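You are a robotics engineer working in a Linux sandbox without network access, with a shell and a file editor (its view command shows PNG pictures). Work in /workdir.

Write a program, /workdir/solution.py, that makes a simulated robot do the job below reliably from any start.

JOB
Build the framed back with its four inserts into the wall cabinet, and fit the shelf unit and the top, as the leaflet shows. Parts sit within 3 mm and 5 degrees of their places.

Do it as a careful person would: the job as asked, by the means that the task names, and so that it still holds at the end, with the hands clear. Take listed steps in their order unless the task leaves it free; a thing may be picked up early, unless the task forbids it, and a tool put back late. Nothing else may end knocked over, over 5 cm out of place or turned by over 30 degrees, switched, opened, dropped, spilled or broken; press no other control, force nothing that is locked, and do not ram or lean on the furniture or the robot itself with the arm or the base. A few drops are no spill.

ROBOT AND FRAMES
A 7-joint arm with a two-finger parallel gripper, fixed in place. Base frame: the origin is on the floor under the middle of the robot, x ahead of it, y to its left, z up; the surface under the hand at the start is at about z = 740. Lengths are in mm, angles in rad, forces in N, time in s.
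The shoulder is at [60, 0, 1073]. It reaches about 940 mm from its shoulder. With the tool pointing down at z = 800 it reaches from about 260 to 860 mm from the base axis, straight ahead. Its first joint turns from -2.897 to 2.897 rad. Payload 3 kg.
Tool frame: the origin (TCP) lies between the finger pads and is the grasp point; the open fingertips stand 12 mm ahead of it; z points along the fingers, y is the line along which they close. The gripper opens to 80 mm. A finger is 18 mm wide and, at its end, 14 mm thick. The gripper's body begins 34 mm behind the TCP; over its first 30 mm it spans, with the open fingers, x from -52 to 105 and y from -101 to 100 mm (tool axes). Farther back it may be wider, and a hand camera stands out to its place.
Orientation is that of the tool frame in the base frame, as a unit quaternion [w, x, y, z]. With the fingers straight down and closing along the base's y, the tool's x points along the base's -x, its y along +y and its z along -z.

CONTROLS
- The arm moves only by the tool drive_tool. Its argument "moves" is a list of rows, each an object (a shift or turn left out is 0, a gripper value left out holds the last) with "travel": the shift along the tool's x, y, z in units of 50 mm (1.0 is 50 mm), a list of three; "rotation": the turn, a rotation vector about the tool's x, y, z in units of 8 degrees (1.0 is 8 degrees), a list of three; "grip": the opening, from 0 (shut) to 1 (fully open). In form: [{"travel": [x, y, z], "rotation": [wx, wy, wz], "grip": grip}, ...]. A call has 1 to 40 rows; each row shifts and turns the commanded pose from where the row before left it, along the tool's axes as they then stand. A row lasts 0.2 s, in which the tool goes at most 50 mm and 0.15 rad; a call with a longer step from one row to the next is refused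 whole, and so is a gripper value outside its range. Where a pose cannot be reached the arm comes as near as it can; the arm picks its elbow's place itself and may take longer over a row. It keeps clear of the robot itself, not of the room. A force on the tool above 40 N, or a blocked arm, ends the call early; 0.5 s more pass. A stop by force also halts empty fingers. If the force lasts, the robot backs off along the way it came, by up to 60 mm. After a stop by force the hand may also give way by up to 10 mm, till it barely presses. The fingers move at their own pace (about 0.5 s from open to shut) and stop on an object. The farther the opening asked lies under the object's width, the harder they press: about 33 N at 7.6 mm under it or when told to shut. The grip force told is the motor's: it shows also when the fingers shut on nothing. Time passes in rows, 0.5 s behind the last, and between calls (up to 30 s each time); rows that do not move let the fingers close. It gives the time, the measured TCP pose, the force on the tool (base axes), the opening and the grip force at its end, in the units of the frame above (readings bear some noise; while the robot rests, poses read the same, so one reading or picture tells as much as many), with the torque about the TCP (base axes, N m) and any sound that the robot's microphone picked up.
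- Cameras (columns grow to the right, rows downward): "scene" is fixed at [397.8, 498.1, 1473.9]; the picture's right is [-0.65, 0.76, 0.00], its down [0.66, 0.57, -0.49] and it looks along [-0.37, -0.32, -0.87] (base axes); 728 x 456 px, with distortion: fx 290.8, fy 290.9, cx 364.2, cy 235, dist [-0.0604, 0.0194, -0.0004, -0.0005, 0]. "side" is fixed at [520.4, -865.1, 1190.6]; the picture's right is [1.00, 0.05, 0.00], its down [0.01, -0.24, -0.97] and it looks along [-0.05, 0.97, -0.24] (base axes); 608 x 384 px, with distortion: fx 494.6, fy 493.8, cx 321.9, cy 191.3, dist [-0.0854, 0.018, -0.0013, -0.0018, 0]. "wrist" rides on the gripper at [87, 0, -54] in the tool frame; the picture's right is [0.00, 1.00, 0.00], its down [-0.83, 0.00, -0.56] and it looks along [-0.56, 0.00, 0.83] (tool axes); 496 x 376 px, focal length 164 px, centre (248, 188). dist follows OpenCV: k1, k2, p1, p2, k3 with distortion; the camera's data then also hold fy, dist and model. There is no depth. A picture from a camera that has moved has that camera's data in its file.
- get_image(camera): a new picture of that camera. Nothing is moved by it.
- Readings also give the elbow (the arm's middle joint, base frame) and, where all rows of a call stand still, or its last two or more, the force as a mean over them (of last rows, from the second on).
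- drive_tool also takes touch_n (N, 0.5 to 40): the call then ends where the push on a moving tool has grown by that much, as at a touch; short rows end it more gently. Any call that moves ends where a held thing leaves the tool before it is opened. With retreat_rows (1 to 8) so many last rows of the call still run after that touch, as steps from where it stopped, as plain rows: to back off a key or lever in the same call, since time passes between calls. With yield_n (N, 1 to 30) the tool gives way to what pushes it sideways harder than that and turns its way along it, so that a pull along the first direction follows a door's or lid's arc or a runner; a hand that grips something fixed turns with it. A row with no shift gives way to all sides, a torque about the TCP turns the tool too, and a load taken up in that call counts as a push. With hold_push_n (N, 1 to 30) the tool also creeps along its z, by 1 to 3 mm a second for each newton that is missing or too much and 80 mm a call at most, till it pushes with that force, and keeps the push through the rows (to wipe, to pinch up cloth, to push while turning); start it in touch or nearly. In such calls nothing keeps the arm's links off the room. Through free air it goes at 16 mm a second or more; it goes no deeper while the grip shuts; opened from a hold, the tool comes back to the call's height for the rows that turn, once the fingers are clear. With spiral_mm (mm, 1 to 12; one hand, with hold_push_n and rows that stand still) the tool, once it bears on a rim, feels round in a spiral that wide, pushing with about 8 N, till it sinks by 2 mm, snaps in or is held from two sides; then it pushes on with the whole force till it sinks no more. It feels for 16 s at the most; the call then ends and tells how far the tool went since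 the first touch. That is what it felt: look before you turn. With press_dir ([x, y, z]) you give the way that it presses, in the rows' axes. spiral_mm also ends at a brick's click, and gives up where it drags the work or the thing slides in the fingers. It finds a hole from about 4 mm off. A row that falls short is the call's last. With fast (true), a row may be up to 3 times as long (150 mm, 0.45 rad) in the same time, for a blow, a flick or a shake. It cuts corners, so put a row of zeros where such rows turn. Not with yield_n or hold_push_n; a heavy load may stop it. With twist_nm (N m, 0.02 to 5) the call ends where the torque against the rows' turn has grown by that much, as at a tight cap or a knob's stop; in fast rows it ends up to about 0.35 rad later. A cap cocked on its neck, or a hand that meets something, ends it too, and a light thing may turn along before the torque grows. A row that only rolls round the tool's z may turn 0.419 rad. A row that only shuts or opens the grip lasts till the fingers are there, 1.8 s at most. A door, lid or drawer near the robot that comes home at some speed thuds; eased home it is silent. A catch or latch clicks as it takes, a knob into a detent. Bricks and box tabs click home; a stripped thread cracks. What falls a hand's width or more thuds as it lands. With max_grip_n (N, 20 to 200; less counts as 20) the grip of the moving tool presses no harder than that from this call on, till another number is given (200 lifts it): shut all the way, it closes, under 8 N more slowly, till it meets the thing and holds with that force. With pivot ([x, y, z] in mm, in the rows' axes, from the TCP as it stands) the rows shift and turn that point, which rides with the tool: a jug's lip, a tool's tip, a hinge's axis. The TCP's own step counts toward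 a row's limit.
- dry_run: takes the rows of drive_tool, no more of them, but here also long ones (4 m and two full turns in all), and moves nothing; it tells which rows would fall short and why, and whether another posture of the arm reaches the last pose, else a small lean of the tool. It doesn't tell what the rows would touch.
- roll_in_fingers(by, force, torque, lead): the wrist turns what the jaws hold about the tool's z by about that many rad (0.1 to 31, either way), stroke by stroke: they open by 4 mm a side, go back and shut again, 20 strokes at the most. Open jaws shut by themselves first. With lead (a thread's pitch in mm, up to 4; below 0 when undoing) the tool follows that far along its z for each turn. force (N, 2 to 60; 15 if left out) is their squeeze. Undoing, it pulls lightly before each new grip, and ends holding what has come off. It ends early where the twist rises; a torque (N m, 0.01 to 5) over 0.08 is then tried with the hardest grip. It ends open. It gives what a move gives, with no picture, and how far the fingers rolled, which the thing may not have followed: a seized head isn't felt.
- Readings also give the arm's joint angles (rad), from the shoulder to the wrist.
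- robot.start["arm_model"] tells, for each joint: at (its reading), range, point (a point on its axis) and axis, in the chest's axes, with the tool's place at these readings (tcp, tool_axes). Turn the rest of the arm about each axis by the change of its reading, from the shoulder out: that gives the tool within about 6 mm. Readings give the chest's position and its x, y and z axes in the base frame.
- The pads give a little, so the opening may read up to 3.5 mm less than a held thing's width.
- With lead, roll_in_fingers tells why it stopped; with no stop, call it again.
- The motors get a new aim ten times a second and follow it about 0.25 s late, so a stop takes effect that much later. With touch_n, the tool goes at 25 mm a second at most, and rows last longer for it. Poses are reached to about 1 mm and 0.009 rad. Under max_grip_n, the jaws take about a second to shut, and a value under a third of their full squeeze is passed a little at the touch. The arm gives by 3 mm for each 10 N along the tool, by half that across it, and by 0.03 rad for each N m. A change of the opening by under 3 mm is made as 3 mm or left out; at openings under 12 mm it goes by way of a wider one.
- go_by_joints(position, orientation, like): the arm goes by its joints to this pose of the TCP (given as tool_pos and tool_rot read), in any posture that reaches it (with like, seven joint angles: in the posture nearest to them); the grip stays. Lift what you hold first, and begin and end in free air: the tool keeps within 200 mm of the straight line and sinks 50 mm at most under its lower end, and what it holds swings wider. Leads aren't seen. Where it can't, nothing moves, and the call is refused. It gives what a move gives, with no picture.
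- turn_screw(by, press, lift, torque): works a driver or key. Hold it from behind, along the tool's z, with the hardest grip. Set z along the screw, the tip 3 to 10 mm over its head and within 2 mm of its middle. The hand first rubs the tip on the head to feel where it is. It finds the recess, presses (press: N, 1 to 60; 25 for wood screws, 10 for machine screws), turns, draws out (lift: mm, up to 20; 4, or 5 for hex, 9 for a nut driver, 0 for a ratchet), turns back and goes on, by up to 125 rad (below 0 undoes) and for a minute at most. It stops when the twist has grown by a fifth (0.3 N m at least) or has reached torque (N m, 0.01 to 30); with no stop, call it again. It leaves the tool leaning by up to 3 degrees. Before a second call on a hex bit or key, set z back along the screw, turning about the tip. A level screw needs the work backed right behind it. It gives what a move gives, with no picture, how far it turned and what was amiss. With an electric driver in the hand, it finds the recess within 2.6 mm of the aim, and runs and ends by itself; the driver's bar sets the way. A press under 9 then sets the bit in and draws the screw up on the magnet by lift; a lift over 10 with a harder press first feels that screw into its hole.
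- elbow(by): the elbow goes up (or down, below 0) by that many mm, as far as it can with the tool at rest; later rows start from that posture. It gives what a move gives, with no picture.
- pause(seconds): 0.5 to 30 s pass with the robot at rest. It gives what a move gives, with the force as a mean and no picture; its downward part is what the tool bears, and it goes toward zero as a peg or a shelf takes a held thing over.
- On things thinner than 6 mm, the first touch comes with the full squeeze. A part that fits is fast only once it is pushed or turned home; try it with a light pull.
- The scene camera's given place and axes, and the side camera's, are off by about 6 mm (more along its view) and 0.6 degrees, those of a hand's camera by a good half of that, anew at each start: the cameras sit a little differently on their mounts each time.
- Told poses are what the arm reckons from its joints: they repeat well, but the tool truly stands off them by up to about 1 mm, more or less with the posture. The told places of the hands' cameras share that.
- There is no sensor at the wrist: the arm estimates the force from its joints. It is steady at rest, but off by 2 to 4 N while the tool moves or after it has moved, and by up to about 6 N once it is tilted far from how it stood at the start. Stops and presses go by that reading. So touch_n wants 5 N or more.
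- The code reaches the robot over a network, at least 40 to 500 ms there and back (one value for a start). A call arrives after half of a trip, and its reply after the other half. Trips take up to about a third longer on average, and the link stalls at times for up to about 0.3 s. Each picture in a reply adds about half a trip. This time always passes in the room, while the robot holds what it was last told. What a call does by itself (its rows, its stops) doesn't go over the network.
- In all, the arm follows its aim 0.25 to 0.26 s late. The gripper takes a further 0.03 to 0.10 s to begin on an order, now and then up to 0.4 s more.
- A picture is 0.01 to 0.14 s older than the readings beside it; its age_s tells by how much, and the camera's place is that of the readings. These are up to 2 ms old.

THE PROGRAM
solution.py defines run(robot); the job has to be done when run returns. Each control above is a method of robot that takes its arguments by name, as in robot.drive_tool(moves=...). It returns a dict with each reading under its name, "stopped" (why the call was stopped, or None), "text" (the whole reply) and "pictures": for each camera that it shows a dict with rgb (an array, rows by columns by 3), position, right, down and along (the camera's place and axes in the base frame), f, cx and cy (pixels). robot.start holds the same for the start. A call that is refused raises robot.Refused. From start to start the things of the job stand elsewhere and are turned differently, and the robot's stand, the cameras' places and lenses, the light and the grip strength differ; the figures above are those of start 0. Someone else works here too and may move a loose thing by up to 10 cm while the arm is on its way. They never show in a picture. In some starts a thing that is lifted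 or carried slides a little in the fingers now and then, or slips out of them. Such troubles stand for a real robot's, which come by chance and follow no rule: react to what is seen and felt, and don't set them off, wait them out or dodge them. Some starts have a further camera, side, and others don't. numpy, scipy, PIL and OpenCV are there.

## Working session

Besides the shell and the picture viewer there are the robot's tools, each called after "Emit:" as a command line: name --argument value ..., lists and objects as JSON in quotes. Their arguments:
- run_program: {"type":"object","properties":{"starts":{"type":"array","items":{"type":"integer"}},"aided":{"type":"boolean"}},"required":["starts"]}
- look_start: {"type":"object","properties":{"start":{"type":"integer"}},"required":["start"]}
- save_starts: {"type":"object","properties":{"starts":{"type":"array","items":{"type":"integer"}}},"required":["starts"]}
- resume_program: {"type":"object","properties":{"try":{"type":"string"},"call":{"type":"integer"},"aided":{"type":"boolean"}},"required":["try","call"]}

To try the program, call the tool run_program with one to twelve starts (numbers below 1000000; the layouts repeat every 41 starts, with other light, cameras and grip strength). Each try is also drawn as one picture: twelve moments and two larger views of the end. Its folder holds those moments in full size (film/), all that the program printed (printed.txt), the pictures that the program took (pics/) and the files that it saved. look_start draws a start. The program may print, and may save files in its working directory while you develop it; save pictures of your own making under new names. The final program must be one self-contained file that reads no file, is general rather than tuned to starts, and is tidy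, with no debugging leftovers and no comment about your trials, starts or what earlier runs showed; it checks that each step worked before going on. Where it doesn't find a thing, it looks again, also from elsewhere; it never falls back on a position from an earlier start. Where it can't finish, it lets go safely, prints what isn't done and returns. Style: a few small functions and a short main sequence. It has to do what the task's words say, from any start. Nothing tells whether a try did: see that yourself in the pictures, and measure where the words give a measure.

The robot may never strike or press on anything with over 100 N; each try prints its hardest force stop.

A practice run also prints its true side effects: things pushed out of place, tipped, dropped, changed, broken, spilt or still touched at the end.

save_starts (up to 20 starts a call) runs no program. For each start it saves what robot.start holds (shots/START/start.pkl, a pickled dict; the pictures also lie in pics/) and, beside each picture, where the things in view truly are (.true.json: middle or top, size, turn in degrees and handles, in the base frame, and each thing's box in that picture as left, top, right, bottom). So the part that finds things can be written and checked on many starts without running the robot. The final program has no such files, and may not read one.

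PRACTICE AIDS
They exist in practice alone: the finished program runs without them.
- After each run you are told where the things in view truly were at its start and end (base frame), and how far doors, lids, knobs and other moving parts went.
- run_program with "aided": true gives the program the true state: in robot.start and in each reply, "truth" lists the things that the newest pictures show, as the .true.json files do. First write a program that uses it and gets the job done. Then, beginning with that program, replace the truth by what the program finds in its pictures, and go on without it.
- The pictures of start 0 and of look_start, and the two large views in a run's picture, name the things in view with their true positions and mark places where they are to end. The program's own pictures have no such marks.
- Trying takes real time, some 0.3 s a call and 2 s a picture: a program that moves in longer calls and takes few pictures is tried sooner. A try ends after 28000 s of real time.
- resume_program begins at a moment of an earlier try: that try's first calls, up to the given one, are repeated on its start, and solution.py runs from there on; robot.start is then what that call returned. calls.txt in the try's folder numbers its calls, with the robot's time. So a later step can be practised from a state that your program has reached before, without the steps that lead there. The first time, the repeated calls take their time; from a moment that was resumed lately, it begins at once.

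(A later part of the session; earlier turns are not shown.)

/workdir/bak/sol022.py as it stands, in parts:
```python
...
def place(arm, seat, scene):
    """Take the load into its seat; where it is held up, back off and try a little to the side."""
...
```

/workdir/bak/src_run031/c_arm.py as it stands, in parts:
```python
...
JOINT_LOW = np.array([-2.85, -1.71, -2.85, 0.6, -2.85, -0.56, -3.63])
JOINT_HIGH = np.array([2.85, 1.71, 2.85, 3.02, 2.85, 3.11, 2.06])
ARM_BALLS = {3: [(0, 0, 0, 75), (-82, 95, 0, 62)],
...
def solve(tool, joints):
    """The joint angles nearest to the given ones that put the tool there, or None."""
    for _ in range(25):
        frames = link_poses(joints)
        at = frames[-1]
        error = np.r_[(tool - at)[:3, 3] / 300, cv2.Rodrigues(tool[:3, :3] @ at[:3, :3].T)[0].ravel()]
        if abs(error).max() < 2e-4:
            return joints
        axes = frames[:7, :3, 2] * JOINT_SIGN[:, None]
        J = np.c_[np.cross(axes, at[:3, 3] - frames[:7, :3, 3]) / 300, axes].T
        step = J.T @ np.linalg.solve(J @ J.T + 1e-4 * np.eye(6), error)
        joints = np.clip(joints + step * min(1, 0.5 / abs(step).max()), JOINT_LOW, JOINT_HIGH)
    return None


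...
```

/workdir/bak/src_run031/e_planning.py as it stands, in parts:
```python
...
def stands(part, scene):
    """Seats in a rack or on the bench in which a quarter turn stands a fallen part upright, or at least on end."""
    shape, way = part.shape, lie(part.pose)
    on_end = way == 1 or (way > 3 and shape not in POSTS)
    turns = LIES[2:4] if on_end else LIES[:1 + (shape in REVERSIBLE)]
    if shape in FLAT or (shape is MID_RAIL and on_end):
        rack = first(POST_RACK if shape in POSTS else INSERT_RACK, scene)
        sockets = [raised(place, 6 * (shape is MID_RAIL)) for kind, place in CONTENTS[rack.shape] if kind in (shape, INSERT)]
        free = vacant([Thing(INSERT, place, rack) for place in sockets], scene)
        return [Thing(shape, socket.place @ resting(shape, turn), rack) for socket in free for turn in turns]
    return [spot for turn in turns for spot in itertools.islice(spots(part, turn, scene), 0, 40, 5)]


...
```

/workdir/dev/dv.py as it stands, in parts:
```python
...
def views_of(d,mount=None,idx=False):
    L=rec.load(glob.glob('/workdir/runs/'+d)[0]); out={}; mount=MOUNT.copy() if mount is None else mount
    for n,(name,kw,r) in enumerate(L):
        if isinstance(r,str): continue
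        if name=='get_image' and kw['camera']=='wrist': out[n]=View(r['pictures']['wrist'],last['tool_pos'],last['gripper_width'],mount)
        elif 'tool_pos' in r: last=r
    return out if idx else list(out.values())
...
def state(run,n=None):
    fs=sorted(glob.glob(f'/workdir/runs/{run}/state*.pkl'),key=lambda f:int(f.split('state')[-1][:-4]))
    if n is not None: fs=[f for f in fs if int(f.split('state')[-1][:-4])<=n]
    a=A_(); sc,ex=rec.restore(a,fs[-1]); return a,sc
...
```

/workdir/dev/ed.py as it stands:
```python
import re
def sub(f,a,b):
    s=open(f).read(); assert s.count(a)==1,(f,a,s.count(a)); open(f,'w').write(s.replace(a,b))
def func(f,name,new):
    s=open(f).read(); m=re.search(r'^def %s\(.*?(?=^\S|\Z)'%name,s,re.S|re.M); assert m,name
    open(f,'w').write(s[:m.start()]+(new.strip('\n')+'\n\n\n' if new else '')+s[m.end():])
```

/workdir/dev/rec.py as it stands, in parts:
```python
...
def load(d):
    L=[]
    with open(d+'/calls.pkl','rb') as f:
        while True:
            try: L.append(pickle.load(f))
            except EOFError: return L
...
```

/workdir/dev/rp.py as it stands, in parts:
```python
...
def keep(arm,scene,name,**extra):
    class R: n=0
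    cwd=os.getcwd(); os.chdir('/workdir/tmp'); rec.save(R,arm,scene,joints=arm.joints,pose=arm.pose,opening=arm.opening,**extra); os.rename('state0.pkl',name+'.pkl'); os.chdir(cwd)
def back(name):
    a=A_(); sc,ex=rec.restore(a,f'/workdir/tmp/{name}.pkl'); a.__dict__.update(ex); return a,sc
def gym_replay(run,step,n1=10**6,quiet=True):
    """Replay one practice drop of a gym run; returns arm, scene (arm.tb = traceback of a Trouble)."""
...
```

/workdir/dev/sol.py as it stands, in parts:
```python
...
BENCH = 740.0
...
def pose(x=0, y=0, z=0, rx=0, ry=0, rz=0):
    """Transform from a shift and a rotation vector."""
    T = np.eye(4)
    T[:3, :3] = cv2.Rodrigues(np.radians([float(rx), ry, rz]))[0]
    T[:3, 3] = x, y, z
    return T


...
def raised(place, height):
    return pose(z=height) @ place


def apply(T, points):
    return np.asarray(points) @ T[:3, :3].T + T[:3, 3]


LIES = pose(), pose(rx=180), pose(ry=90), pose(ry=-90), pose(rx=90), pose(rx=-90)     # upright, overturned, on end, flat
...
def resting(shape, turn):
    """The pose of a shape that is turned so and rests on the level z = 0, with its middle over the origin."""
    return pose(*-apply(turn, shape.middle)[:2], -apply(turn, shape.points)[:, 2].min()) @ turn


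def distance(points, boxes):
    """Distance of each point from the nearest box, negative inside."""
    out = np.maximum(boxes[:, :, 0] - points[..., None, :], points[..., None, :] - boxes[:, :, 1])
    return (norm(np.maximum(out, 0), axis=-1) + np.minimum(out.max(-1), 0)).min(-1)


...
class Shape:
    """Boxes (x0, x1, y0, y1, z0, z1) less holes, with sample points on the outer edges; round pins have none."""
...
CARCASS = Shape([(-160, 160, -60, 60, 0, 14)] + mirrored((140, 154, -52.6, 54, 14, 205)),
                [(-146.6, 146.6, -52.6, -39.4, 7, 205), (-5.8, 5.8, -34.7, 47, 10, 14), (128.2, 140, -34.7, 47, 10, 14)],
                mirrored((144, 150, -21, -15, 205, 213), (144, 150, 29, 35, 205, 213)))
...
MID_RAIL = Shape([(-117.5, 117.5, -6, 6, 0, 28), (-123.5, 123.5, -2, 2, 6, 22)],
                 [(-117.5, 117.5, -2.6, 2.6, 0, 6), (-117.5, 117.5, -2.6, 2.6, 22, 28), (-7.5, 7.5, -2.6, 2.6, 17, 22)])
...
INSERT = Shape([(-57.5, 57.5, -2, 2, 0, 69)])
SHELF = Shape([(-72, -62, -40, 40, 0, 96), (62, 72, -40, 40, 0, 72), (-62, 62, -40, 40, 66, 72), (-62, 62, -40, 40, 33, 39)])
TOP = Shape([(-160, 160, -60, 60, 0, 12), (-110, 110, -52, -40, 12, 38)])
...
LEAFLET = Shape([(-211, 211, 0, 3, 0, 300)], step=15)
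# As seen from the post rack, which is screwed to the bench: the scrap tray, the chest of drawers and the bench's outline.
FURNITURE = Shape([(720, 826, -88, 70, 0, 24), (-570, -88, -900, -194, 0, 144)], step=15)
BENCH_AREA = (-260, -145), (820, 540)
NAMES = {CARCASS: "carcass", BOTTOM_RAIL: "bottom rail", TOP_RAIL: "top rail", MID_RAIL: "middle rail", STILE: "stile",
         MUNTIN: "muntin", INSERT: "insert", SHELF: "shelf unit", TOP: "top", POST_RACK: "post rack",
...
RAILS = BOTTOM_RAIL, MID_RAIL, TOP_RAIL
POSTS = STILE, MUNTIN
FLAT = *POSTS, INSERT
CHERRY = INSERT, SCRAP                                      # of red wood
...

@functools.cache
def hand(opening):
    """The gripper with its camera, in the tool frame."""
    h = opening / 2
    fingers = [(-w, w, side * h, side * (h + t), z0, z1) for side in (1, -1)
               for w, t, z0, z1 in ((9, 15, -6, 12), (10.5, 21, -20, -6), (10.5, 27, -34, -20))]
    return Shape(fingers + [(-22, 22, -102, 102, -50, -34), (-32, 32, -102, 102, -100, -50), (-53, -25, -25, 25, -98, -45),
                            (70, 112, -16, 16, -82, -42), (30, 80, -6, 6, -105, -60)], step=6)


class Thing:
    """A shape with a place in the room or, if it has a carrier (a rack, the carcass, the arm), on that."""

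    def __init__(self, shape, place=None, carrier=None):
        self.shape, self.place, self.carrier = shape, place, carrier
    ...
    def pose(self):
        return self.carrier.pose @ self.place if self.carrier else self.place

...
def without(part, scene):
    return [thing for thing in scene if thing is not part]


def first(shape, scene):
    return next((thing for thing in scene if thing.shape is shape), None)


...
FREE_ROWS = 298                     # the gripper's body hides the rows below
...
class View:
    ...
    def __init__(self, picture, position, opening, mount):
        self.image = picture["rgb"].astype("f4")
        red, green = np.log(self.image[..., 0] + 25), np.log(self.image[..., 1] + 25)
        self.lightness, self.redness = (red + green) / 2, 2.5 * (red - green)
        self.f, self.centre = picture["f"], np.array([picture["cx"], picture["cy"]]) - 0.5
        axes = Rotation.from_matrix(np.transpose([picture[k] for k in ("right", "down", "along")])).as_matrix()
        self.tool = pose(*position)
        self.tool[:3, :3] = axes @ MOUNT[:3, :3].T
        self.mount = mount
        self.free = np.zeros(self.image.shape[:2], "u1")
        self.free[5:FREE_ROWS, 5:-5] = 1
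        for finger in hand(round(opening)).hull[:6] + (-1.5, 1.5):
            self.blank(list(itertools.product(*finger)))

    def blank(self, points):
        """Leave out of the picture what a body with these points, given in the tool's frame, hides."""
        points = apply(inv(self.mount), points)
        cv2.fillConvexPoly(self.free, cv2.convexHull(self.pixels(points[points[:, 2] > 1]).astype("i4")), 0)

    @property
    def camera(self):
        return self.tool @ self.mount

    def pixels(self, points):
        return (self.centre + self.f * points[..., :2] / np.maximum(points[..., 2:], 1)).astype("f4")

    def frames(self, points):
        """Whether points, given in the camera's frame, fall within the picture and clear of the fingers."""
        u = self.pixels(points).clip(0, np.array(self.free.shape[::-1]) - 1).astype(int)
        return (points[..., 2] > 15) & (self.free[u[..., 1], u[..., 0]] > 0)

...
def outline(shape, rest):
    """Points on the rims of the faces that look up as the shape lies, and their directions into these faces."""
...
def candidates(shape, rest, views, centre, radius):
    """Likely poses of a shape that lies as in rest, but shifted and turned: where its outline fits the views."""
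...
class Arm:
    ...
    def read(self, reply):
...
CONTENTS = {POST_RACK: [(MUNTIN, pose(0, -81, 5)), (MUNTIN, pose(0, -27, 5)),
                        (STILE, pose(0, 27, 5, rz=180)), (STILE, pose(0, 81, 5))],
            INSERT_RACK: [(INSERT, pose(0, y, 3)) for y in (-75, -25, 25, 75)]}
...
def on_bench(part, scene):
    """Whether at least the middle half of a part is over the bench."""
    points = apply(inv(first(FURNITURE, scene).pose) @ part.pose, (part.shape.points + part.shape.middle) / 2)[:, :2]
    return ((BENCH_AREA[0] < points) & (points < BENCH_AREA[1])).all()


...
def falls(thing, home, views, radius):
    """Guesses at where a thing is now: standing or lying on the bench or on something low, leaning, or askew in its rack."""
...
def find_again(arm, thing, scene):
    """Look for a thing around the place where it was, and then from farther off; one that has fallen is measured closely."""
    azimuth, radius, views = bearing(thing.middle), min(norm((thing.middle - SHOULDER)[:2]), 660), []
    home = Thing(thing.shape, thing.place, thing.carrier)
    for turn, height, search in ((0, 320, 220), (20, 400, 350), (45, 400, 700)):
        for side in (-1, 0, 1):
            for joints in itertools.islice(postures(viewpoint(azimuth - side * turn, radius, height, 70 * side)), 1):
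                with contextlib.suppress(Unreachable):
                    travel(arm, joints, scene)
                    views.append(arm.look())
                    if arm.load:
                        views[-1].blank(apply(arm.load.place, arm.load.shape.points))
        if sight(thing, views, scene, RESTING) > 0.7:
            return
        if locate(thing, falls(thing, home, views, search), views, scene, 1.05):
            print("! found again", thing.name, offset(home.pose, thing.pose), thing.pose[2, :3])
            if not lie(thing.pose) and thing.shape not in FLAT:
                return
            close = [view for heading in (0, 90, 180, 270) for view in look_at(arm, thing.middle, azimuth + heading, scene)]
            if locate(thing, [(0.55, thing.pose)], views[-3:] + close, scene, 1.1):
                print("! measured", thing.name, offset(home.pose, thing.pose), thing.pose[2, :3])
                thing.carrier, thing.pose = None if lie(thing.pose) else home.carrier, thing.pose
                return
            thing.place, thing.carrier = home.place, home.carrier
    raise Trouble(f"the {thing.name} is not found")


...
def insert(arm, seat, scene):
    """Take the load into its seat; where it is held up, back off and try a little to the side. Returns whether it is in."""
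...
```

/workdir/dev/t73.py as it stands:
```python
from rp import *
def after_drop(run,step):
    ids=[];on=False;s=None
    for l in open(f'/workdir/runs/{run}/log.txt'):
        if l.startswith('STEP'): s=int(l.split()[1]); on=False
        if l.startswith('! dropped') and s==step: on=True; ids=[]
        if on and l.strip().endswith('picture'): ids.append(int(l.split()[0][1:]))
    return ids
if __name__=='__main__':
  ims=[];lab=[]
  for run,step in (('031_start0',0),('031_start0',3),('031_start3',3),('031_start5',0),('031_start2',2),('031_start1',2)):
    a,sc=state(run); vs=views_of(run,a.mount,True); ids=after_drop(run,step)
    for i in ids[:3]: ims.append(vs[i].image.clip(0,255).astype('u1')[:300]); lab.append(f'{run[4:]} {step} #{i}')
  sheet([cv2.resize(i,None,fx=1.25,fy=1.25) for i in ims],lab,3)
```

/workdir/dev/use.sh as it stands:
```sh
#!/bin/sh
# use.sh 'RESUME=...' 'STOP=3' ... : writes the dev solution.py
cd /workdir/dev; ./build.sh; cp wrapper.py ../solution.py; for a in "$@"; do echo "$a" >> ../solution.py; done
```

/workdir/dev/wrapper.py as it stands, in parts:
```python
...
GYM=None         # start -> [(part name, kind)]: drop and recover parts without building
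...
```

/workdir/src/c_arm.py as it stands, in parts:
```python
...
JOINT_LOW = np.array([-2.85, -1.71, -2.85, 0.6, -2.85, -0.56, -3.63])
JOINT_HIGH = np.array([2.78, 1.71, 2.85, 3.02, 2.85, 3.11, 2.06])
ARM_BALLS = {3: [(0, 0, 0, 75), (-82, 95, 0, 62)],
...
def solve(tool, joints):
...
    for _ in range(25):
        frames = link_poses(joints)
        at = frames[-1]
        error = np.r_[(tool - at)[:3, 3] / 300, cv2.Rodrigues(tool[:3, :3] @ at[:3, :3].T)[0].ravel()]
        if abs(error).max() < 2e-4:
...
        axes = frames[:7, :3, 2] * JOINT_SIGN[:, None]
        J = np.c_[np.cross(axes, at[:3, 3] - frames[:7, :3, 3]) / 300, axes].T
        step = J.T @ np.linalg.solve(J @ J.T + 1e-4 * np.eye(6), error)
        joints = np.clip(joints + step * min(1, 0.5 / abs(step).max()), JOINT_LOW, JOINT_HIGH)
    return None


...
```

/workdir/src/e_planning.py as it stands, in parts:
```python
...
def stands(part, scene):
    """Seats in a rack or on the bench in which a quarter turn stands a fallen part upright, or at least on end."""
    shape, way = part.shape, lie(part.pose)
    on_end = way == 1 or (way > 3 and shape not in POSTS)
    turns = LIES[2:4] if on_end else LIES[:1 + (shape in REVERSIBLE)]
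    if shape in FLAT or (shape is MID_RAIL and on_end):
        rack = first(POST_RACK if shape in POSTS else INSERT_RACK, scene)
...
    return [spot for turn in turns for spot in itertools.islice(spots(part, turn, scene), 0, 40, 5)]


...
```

```bash
cd /workdir/src && cat > /tmp/e4.py <<'EOF'
import sys; sys.path.insert(0,'/workdir/dev')
from ed import *
sub('e_planning.py','''        sockets = [raised(place, 6 * (shape is MID_RAIL)) for kind, place in CONTENTS[rack.shape] if kind in (shape, INSERT)]
        free = vacant([Thing(INSERT, place, rack) for place in sockets], scene)
        return [Thing(shape, socket.place @ resting(shape, turn), rack) for socket in free for turn in turns]
''','''        sockets = [Thing(kind, place, rack) for kind, place in CONTENTS[rack.shape] if kind in (shape, INSERT)]
        return [Thing(shape, raised(socket.place, 6 * (shape is MID_RAIL)) @ resting(shape, turn), rack)
                for socket in vacant(sockets, scene) for turn in turns]
''')
sub('c_arm.py','''    """The joint angles nearest to the given ones that put the tool there, or None."""''','''    """The joint angles nearest to the given ones that put the tool there, or None; the elbow must not go far back."""''')
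sub('c_arm.py','''            return joints
        axes =''','''            return joints if frames[3, 0, 3] > -45 else None
        axes =''')
sub('c_arm.py','JOINT_HIGH = np.array([2.85,','JOINT_HIGH = np.array([2.78,')
EOF
python3 /tmp/e4.py && cd ../dev && ./build.sh
cat > t77.py <<'EOF'
from rp import *
def cover(view,things,grow):
    m=np.zeros_like(view.free)
    for t in things:
        for box in t.shape.hull:
            P=apply(inv(view.camera)@t.pose,list(itertools.product(*np.linspace(*box.T,4).T))); P=P[P[:,2]>20]
            if len(P): cv2.fillConvexPoly(m,cv2.convexHull(view.pixels(P).round().astype('i4')),1)
    k=np.ones((abs(grow)*2+1,)*2,'u1'); return (cv2.dilate if grow>0 else cv2.erode)(m,k)>0
MAT=Shape([(-250,810,-135,520,-1,0)],step=50)
for d in sorted(glob.glob('/workdir/runs/028_*')+glob.glob('/workdir/runs/03*')):
    run=d[14:]; a,sc=state(run,28); vs=views_of(run,a.mount)[:9]; rows=[]
    for v in vs:
        b=cover(v,[Thing(MAT,first(FURNITURE,sc).pose)],-2)&~cover(v,sc,4)&(v.free>0)
        w=cover(v,[t for t in sc if t.shape in (CARCASS,TOP,SHELF,*RAILS,*POSTS)],-1)&(v.free>0)&~cover(v,[t for t in sc if t.shape in(*CHERRY,LEAFLET)],2)
        c=cover(v,[t for t in sc if t.shape is INSERT],-2)&(v.free>0)&~cover(v,[t for t in sc if t.shape in(CARCASS,SHELF)],2)
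        L,R=cv2.blur(v.lightness,(2,2)),cv2.blur(v.redness,(3,3)); l0,r0=np.median(L[b]),np.median(R[b]); p=lambda X,m,q:np.percentile(X[m],q) if m.sum()>50 else np.full(len(q),np.nan)
        S=L-l0+R-r0; rows.append(np.r_[l0,r0,p(L-l0,b,[97]),p(R-r0,b,[97]),p(S,b,[90,97]),p(S,w,[3,10,50]),p(R-r0,w,[10,50,97]),p(R-r0,c,[5,50])])
    rows=np.array(rows); print(run[4:].ljust(9),np.nanmedian(rows,0),'worst',np.nanmax(rows[:,4]).round(2),np.nanmin(rows[:,7]).round(2))
EOF
echo "l0 r0 | bench L97 R97 S90 S97 | wood S3 S10 S50 R10 R50 R97 | cherry R5 R50"; python3 t77.py 2>&1 | tr -s ' '
```

```text
l0 r0 | bench L97 R97 S90 S97 | wood S3 S10 S50 R10 R50 R97 | cherry R5 R50
start110 [ 4.31 -0.03 0.12 0.06 0.08 0.12 0.44 0.68 1.11 0.27 0.36 0.44 0.71 0.83] worst 0.11 0.53
start115 [ 4.51 -0.05 0.14 0.04 0.1 0.14 0.57 0.75 1.15 0.24 0.36 0.44 0.74 0.89] worst 0.11 0.72
start194 [ 4.56 -0.09 0.1 0.05 0.08 0.12 0.43 0.7 1.12 0.27 0.35 0.45 0.72 0.87] worst 0.1 0.55
start52 [ 4.31 -0.03 0.19 0.13 0.09 0.43 0.52 0.74 1.09 0.28 0.36 0.43 0.65 0.85] worst 0.11 0.64
start54 [ 4.44 -0. 0.13 0.19 0.1 0.28 0.6 0.8 1.19 0.26 0.36 0.48 0.77 0.92] worst 0.36 0.57
start55 [4.55 0.03 0.2 0.06 0.09 0.47 0.42 0.73 1.09 0.21 0.33 0.44 0.67 0.9 ] worst 0.13 0.61
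start64 [ 4.31 -0.15 0.25 0.1 0.15 0.33 0.56 0.79 1.14 0.23 0.33 0.42 0.76 0.89] worst 0.28 0.38
start65 [4.49 0.04 0.19 0.06 0.13 0.22 0.48 0.72 1.13 0.23 0.34 0.45 0.77 0.93] worst 0.18 0.66
start70 [ 4.42 -0.04 0.21 0.06 0.15 0.22 0.63 0.85 1.18 0.27 0.36 0.48 0.79 0.95] worst 0.27 0.26
start72 [ 4.39 -0.15 0.19 0.1 0.11 0.24 0.48 0.8 1.15 0.25 0.34 0.44 0.74 0.87] worst 0.14 0.65
start77 [ 4.56 -0.08 0.24 0.29 0.1 0.54 0.57 0.73 1.07 0.27 0.34 0.46 0.68 0.88] worst 0.14 0.6
start91 [ 4.49 -0.03 0.11 0.06 0.09 0.13 0.53 0.72 1.15 0.26 0.35 0.47 0.68 0.86] worst 0.1 0.67
start0 [ 4.43 -0.05 0.12 0.09 0.1 0.19 0.52 0.72 1.08 0.26 0.34 0.43 0.6 0.76] worst 0.12 0.64
start1 [4.47 0.03 0.13 0.07 0.09 0.19 0.54 0.74 1.15 0.28 0.36 0.53 0.76 0.89] worst 0.12 0.61
start127 [ 4.49 -0.16 0.15 0.07 0.11 0.23 0.49 0.75 1.03 0.26 0.35 0.49 0.65 0.89] worst 0.13 0.54
start16 [ 4.38 -0.06 0.3 0.05 0.1 0.5 0.58 0.75 1.15 0.26 0.35 0.44 0.68 0.85] worst 0.11 0.62
start17 [ 4.54 -0.04 0.19 0.08 0.12 0.38 0.61 0.81 1.09 0.25 0.34 0.45 0.79 0.92] worst 0.18 0.58
start194 [ 4.56 -0.09 0.1 0.05 0.08 0.12 0.44 0.7 1.12 0.26 0.35 0.45 0.71 0.86] worst 0.1 0.56
start3 [4.46 0.01 0.18 0.05 0.12 0.17 0.52 0.78 1.15 0.24 0.35 0.44 0.8 0.96] worst 0.14 0.35
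start35 [ 4.62 -0.03 0.17 0.07 0.1 0.32 0.58 0.79 1.07 0.27 0.35 0.47 0.71 0.89] worst 0.16 0.63
start52 [ 4.31 -0.04 0.27 0.09 0.09 0.56 0.53 0.74 1.1 0.28 0.36 0.43 0.62 0.83] worst 0.11 0.62
start64 [ 4.31 -0.15 0.26 0.09 0.14 0.3 0.56 0.79 1.15 0.23 0.33 0.42 0.77 0.89] worst 0.28 0.39
start77 [ 4.56 -0.08 0.14 0.07 0.09 0.27 0.58 0.74 1.06 0.27 0.34 0.46 0.69 0.89] worst 0.11 0.6
start0 [ 4.43 -0.05 0.12 0.09 0.1 0.22 0.49 0.72 1.08 0.26 0.34 0.42 0.62 0.75] worst 0.12 0.65
start1 [4.47 0.03 0.14 0.07 0.09 0.19 0.55 0.76 1.15 0.28 0.36 0.53 0.75 0.89] worst 0.12 0.61
start2 [ 4.43 -0.03 0.23 0.08 0.13 0.18 0.4 0.62 1.14 0.21 0.32 0.45 0.74 0.97] worst 0.18 -0.05
start3 [4.46 0.01 0.18 0.05 0.12 0.17 0.5 0.77 1.15 0.24 0.35 0.44 0.78 0.96] worst 0.14 0.33
start4 [ 4.47 -0.06 0.15 0.07 0.1 0.31 0.49 0.69 1.11 0.26 0.35 0.47 0.73 0.88] worst 0.13 0.56
start5 [ 4.47 -0.08 0.19 0.07 0.1 0.21 0.4 0.67 1.08 0.24 0.34 0.43 0.74 0.89] worst 0.17 0.55
```

```bash
cd /workdir/src && cat > /tmp/e5.py <<'EOF'
import sys; sys.path.insert(0,'/workdir/dev')
from ed import *
sub('a_geometry.py','''# As seen from the post rack, which is screwed to the bench: the scrap tray, the chest of drawers and the bench's outline.''',
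'''# As seen from the post rack, which is screwed to the bench: the scrap tray with the chest of drawers, and the bench's top.''')
sub('a_geometry.py','''BENCH_AREA = (-260, -145), (820, 540)
''','''BENCH_TOP = Shape([(-260, 820, -145, 540, -1, 0)], step=50)
''')
sub('e_planning.py','''(part.shape.points + part.shape.middle) / 2)[:, :2]
    return ((BENCH_AREA[0] < points) & (points < BENCH_AREA[1])).all()''','''(part.shape.points + part.shape.middle) / 2)
    return ((BENCH_TOP.low < points) & (points < BENCH_TOP.high))[:, :2].all()''')
sub('b_vision.py','''    def blank(self, points):
        """Leave out of the picture what a body with these points, given in the tool's frame, hides."""
        points = apply(inv(self.mount), points)
        cv2.fillConvexPoly(self.free, cv2.convexHull(self.pixels(points[points[:, 2] > 1]).astype("i4")), 0)
''','''    def cover(self, things, margin=0):
        """The pixels in which the view shows any of some things, and those within a margin of them."""
        mask = np.zeros(self.lightness.shape, "u1")
        for thing in things:
            for box in thing.shape.hull:
                points = apply(inv(self.camera) @ thing.pose, list(itertools.product(*np.linspace(*box.T, 4).T)))
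                if len(points := points[points[:, 2] > 10]):
                    cv2.fillConvexPoly(mask, cv2.convexHull(self.pixels(points).round().astype("i4")), 1)
        return cv2.dilate(mask, np.ones((2 * margin + 1,) * 2, "u1")) > 0
''')
sub('b_vision.py','''        self.free = np.zeros(self.image.shape[:2], "u1")
        self.free[5:FREE_ROWS, 5:-5] = 1
        for finger in hand(round(opening)).hull[:6] + (-1.5, 1.5):
            self.blank(list(itertools.product(*finger)))
''','''        self.free = np.zeros(self.lightness.shape, bool)
        self.free[5:FREE_ROWS, 5:-5] = True
        self.free &= ~self.cover([Thing(fingers(round(opening)), self.tool)], 3)
''')
sub('b_vision.py','(self.free[u[..., 1], u[..., 0]] > 0)','self.free[u[..., 1], u[..., 0]]')
sub('a_geometry.py','''@functools.cache
def hand(opening):
    """The gripper with its camera, in the tool frame."""
    h = opening / 2
    fingers = [(-w, w, side * h, side * (h + t), z0, z1) for side in (1, -1)
               for w, t, z0, z1 in ((9, 15, -6, 12), (10.5, 21, -20, -6), (10.5, 27, -34, -20))]
    return Shape(fingers + [(-22, 22, -102, 102, -50, -34), (-32, 32, -102, 102, -100, -50), (-53, -25, -25, 25, -98, -45),
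                            (70, 112, -16, 16, -82, -42), (30, 80, -6, 6, -105, -60)], step=6)
''','''@functools.cache
def fingers(opening):
    """The two fingers, in the tool frame."""
    return Shape([(-w, w, side * opening / 2, side * (opening / 2 + t), z0, z1) for side in (1, -1)
                  for w, t, z0, z1 in ((9, 15, -6, 12), (10.5, 21, -20, -6), (10.5, 27, -34, -20))], step=50)


@functools.cache
def hand(opening):
    """The fingers with the gripper's body and its camera."""
    body = [(-22, 22, -102, 102, -50, -34), (-32, 32, -102, 102, -100, -50), (-53, -25, -25, 25, -98, -45),
            (70, 112, -16, 16, -82, -42), (30, 80, -6, 6, -105, -60)]
    return Shape([*fingers(opening).hull.reshape(-1, 6), *body], step=6)
''')
open('b_vision.py','a').write('''def traces(view, shape, scene):
    """For each pixel: 1 where it has a shape's colour and no known thing explains that, -1 where it lacks the colour."""
    bench = cv2.erode(view.cover([Thing(BENCH_TOP, first(FURNITURE, scene).pose)]).astype("u1"), np.ones((7, 7))) > 0
    level, middle, spread = (view.redness, 0.58, 0.12) if shape in CHERRY else (view.redness + view.lightness, 0.5, 0.25)
    colour = ((level - np.median(level[bench & view.free & ~view.cover(scene, 3)]) - middle) / spread).clip(-1, 1)
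    alike = [thing for thing in scene if shape not in CHERRY or thing.shape in (*CHERRY, FURNITURE, LEAFLET)]
    weight = np.where(colour > 0, bench & ~view.cover(alike, 2), np.where(view.cover(scene), 0.3, 1))
    return (colour * weight * view.free).astype("f4")


class Silhouettes:
    """How well the silhouette of a shape covers its traces in some views, whichever way it lies."""

    def __init__(self, shape, views, scene):
        self.shape, self.dice = shape, np.random.default_rng(0)
        self.tables = [(view, traces(view, shape, scene)) for view in views]
        points = self.dice.uniform(shape.low - 0.5, shape.high + 0.5, (40000, 3))
        points = points[abs(distance(points, shape.hull)) < 0.5][:300]
        self.normals = 100 * (distance(points[:, None] + 0.01 * np.eye(3), shape.hull) - distance(points, shape.hull)[:, None])
        self.points = points - shape.middle

    def overlap(self, middles, turns):
        """The traces that the shape covers in each of many poses, and the whole area that it covers."""
        covered = area = 0
        for view, table in self.tables:
            at, axes = apply(inv(view.camera), middles), view.camera[:3, :3].T @ turns
            facing = (-(at / norm(at, axis=1, keepdims=True))[:, None] @ axes)[:, 0] @ self.normals.T
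            pixels = view.pixels(self.points @ axes.transpose(0, 2, 1) + at[:, None])
            covered += (cv2.remap(table, pixels, None, cv2.INTER_LINEAR) * facing.clip(0)).sum(1)
            area += facing.clip(0).sum(1)
        return covered, area

    def likeness(self, place):
        return 0.3 + 0.4 * np.divide(*self.overlap(apply(place, [self.shape.middle]), place[None, :3, :3]))[0]

    def search(self, centre, radius):
        """The poses near a point that cover the most, found by climbing from many random ones."""
        middles = self.dice.uniform((-radius, -radius, 0), (radius, radius, 90), (200, 300, 3)) + (*centre[:2], BENCH)
        hits = sum(cv2.remap(table, view.pixels(apply(inv(view.camera), middles)), None, 0) for view, table in self.tables)
        middles = middles.reshape(-1, 3)[np.argsort(-hits.ravel())[:2000], None]
        turns = Rotation.random(2000, self.dice).as_matrix()[:, None]
        arms = np.sqrt(np.square(self.points).sum(1).mean() - np.square(self.points).mean(0))
        for count, step in zip(np.geomspace(200, 10, 24).astype(int), np.geomspace(9, 0.7, 24)):
            middles[..., 2] = np.maximum(middles[..., 2], BENCH - (turns[:, :, 2] @ self.points.T).min(2))
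            merit = self.overlap(middles.reshape(-1, 3), turns.reshape(-1, 3, 3))[0].reshape(len(middles), -1)
            chains = np.argsort(-merit.max(1))[:count]
            middles, turns = middles[chains, merit[chains].argmax(1), None], turns[chains, merit[chains].argmax(1), None]
            moves = step * self.dice.normal(size=(count, 14, 6)) * self.dice.uniform(size=(count, 14, 1)) * (np.arange(14) > 0)[:, None]
            middles = middles + moves[..., :3]
            turns = turns @ Rotation.from_rotvec(moves[..., 3:].reshape(-1, 3) / arms).as_matrix().reshape(count, 14, 3, 3)
        return [pose(*middle, *Rotation.from_matrix(turn).as_rotvec(degrees=True)) @ pose(*-self.shape.middle)
                for middle, turn in zip(middles[:, 0], turns[:, 0])]


''')
func('f_handling.py','falls','''
def falls(thing, views, scene, radius):
    """Guesses at where a thing is now: by its outline as it stands or lies level, and by its silhouette as it lies anyhow."""
    shape, silhouettes = thing.shape, Silhouettes(thing.shape, views, without(thing, scene))
    rests = [] if shape in FLAT else [pose(z=BENCH)]
    rests += [raised(resting(shape, LIES[4]), BENCH + z) for z in (0, 14) if shape in (*RAILS, *FLAT)]
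    places = [place for rest in rests for _, place in candidates(shape, rest, views, thing.middle, radius)]
    return [(silhouettes.likeness(place), place) for place in places + silhouettes.search(thing.middle, radius)]
''')
sub('f_handling.py','''                    if arm.load:
                        views[-1].blank(apply(arm.load.place, arm.load.shape.points))
''','''                    views[-1].free &= ~views[-1].cover([arm.load] if arm.load else [], 3)
''')
sub('f_handling.py','falls(thing, home, views, search)','falls(thing, views, scene, search)')
EOF
tail -c 200 b_vision.py | cat -A | tail -4
cd ../dev && cp sol.py /tmp/sol031.py && cat > t78.py <<'EOF'
from rp import *
from t73 import after_drop
for run in sys.argv[1:]:
    L=open(f'/workdir/runs/{run}/log.txt').read().split('\n')
    for step in range(4):
        ids=after_drop(run,step)
        if not ids: continue
        try: a,sc=gym_replay(run,step,ids[0]-3)
        except Exception as e: print(run,step,'ERR',e); continue
        if a.part not in sc: print(run,step,'not in scene'); continue
        T=[r.get('truth') for n,(nm,kw,r) in enumerate(rec.load('/workdir/runs/'+run)) if n in ids[:7]]
        keep(a,sc,f'case_{run}_{step}',run=run,ids=ids,truth=T); print(run,step,a.part.name,sc[-1] is a.part,ids[:12])
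EOF
cp ../bak/src_run031/*.py /tmp/ && cat ../bak/src_run031/[a-z]_*.py > sol.py && (python3 t78.py 031_start{0,2,4} > ../tmp/o1.txt 2>&1 & cd /tmp && sleep 1 && cd /workdir/dev && sed -i 's/XX/XX/' t78.py; wait; python3 t78.py 031_start{1,3,5} > ../tmp/o2.txt 2>&1; grep -v "== state" ../tmp/o1.txt ../tmp/o2.txt -h); cd ../src; python3 /tmp/e5.py && ../dev/build.sh; python3 -c "
import pickle; S=pickle.load(open('/workdir/tmp/case_031_start0_0.pkl','rb')); print(S['extra']['truth'][0][:2])"
```

```text
        cv2.polylines(cv2.fillConvexPoly(best, footprint, 0), [footprint], True, 0, 3)$
        yield peak / 100 / len(points), place @ rest$
$
$
031_start0 0 insert True [47, 50, 53, 56, 59, 62, 65, 68, 71]
031_start0 1 muntin True [91, 94, 97, 101, 107, 112, 117, 121, 124, 127]
031_start0 2 middle rail True [152, 155, 158, 163, 168, 171, 180, 183, 186, 191]
031_start0 3 stile True [215, 218, 221, 224, 227, 230, 233, 237, 242, 246, 249, 252]
031_start2 0 middle rail True [52, 55, 58, 61, 64, 69, 75, 79, 82, 85]
031_start2 1 insert True [104, 107, 110, 113, 117, 122, 128, 131, 139, 142, 145, 150]
031_start2 2 shelf unit True [172, 175, 178, 181, 184, 187, 190, 193, 196]
031_start4 0 muntin True [49, 52, 55, 59, 63, 67, 72, 79, 82]
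031_start4 1 insert True [116, 119, 122, 126, 132, 137, 141, 145, 148, 151, 160, 163]
031_start4 2 stile True [373, 376, 379, 383, 388, 393, 397, 401, 404, 407, 418, 421]
031_start4 3 top rail True [515, 518, 521, 526, 531, 534, 543, 546, 549, 554]
031_start1 0 muntin True [48, 51, 54, 58, 62, 65, 70, 74, 77, 80, 83, 87]
031_start1 1 insert True [134, 137, 140, 144, 149, 154, 159, 163, 166, 169]
031_start1 2 stile True [187, 190, 193, 196, 199, 202, 207, 210, 222, 225]
031_start1 3 top rail True [257, 260, 263, 267, 272, 275, 284, 287, 290, 295]
031_start3 0 insert True [47, 50, 53, 57, 62, 67, 72, 76, 79, 82]
031_start3 2 middle rail True [114, 117, 120, 124, 128, 131, 140, 143, 146, 151]
031_start3 3 stile True [175, 178, 181, 184, 188, 192, 196, 199, 202]
031_start5 0 middle rail True [53, 56, 59, 62, 65, 68]
031_start5 1 insert True [89, 92, 95, 98, 101, 104, 108, 114, 117, 126, 129, 132]
031_start5 2 shelf unit True [180, 183, 186, 189, 192, 195, 199, 203, 206, 209, 213, 216]
031_start5 3 insert True [299, 302, 305, 309, 314, 318, 323, 327, 330, 333, 341, 344]
[]
```

```bash
cd /workdir && ls && wc -l src/*.py && ls dev tmp | head -200
```

```text
bak
dev
pics
runs
shots
solution.py
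src
start0
tmp
  199 src/a_geometry.py
  302 src/b_vision.py
  154 src/c_arm.py
  161 src/d_survey.py
  238 src/e_planning.py
  176 src/f_handling.py
  282 src/g_placing.py
   46 src/h_main.py
 1558 total
dev:
__pycache__
brief.sh
build.sh
dims.py
dv.py
e1.py
e2.py
e3.py
ed.py
ex.py
fall.py
fit.py
geo.py
hand.py
held.py
kin.py
leaf.py
m1.pkl
m1.py
m2.py
mlib.py
plan2.py
rec.py
rp.py
sheet.py
show.sh
show_sph.py
sol.py
t1.py
t10.py
t11.py
t12.py
t13.py
t14.py
t15.py
t16.py
t17.py
t18.py
t19.py
t2.py
t20.py
t21.py
t22.py
t23.py
t24.py
t25.py
t26.py
t27.py
t28.py
t29.py
t3.py
t30.py
t31.py
t32.py
t33.py
t33b.py
t34.py
t35.py
t4.py
t40.py
t41.py
t42.py
t43.py
t44.py
t45.py
t46.py
t47.py
t48.py
t49.py
t5.py
t50.py
t51.py
t52.py
t53.py
t54.py
t55.py
t56.py
t57.py
t58.py
t59.py
t6.py
t60.py
t61.py
t62.py
t63.py
t63b.py
t64.py
t65.py
t66.py
t67.py
t68.py
t69.py
t7.py
t70.py
t71.py
t72.py
t73.py
t74.py
t75.py
t76.py
t77.py
t78.py
t8.py
t9.py
top.py
use.sh
views.pkl
wrapper.py

tmp:
a.png
a.txt
b.png
case_025_start127_1.pkl
case_028_start194_1.pkl
case_028_start54_1.pkl
case_028_start64_1.pkl
case_030_start0_1.pkl
case_030_start16_1.pkl
case_030_start17_1.pkl
case_030_start1_1.pkl
case_030_start1_2.pkl
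case_030_start3_2.pkl
case_030_start64_1.pkl
case_031_start0_0.pkl
case_031_start0_1.pkl
case_031_start0_2.pkl
case_031_start0_3.pkl
case_031_start1_0.pkl
case_031_start1_1.pkl
case_031_start1_2.pkl
case_031_start1_3.pkl
case_031_start2_0.pkl
case_031_start2_1.pkl
case_031_start2_2.pkl
case_031_start3_0.pkl
case_031_start3_2.pkl
case_031_start3_3.pkl
case_031_start4_0.pkl
case_031_start4_1.pkl
case_031_start4_2.pkl
case_031_start4_3.pkl
case_031_start5_0.pkl
case_031_start5_1.pkl
case_031_start5_2.pkl
case_031_start5_3.pkl
falls0.pkl
falls1.pkl
falls10.pkl
falls11.pkl
falls12.pkl
falls13.pkl
falls14.pkl
falls15.pkl
falls16.pkl
falls17.pkl
falls18.pkl
falls2.pkl
falls20.pkl
falls21.pkl
falls22.pkl
falls23.pkl
falls24.pkl
falls25.pkl
falls26.pkl
falls29.pkl
falls3.pkl
falls30.pkl
falls31.pkl
falls32.pkl
falls34.pkl
falls35.pkl
falls36.pkl
falls37.pkl
falls38.pkl
falls39.pkl
falls4.pkl
falls5.pkl
falls6.pkl
falls7.pkl
falls8.pkl
falls9.pkl
l0.txt
l16.txt
l17.txt
l3.txt
leaf.png
moves.pkl
o1.pkl
o1.txt
o2.pkl
o2.txt
p0.txt
p1.txt
p2.txt
postures.pkl
res0.pkl
res1.pkl
s0.pkl
```

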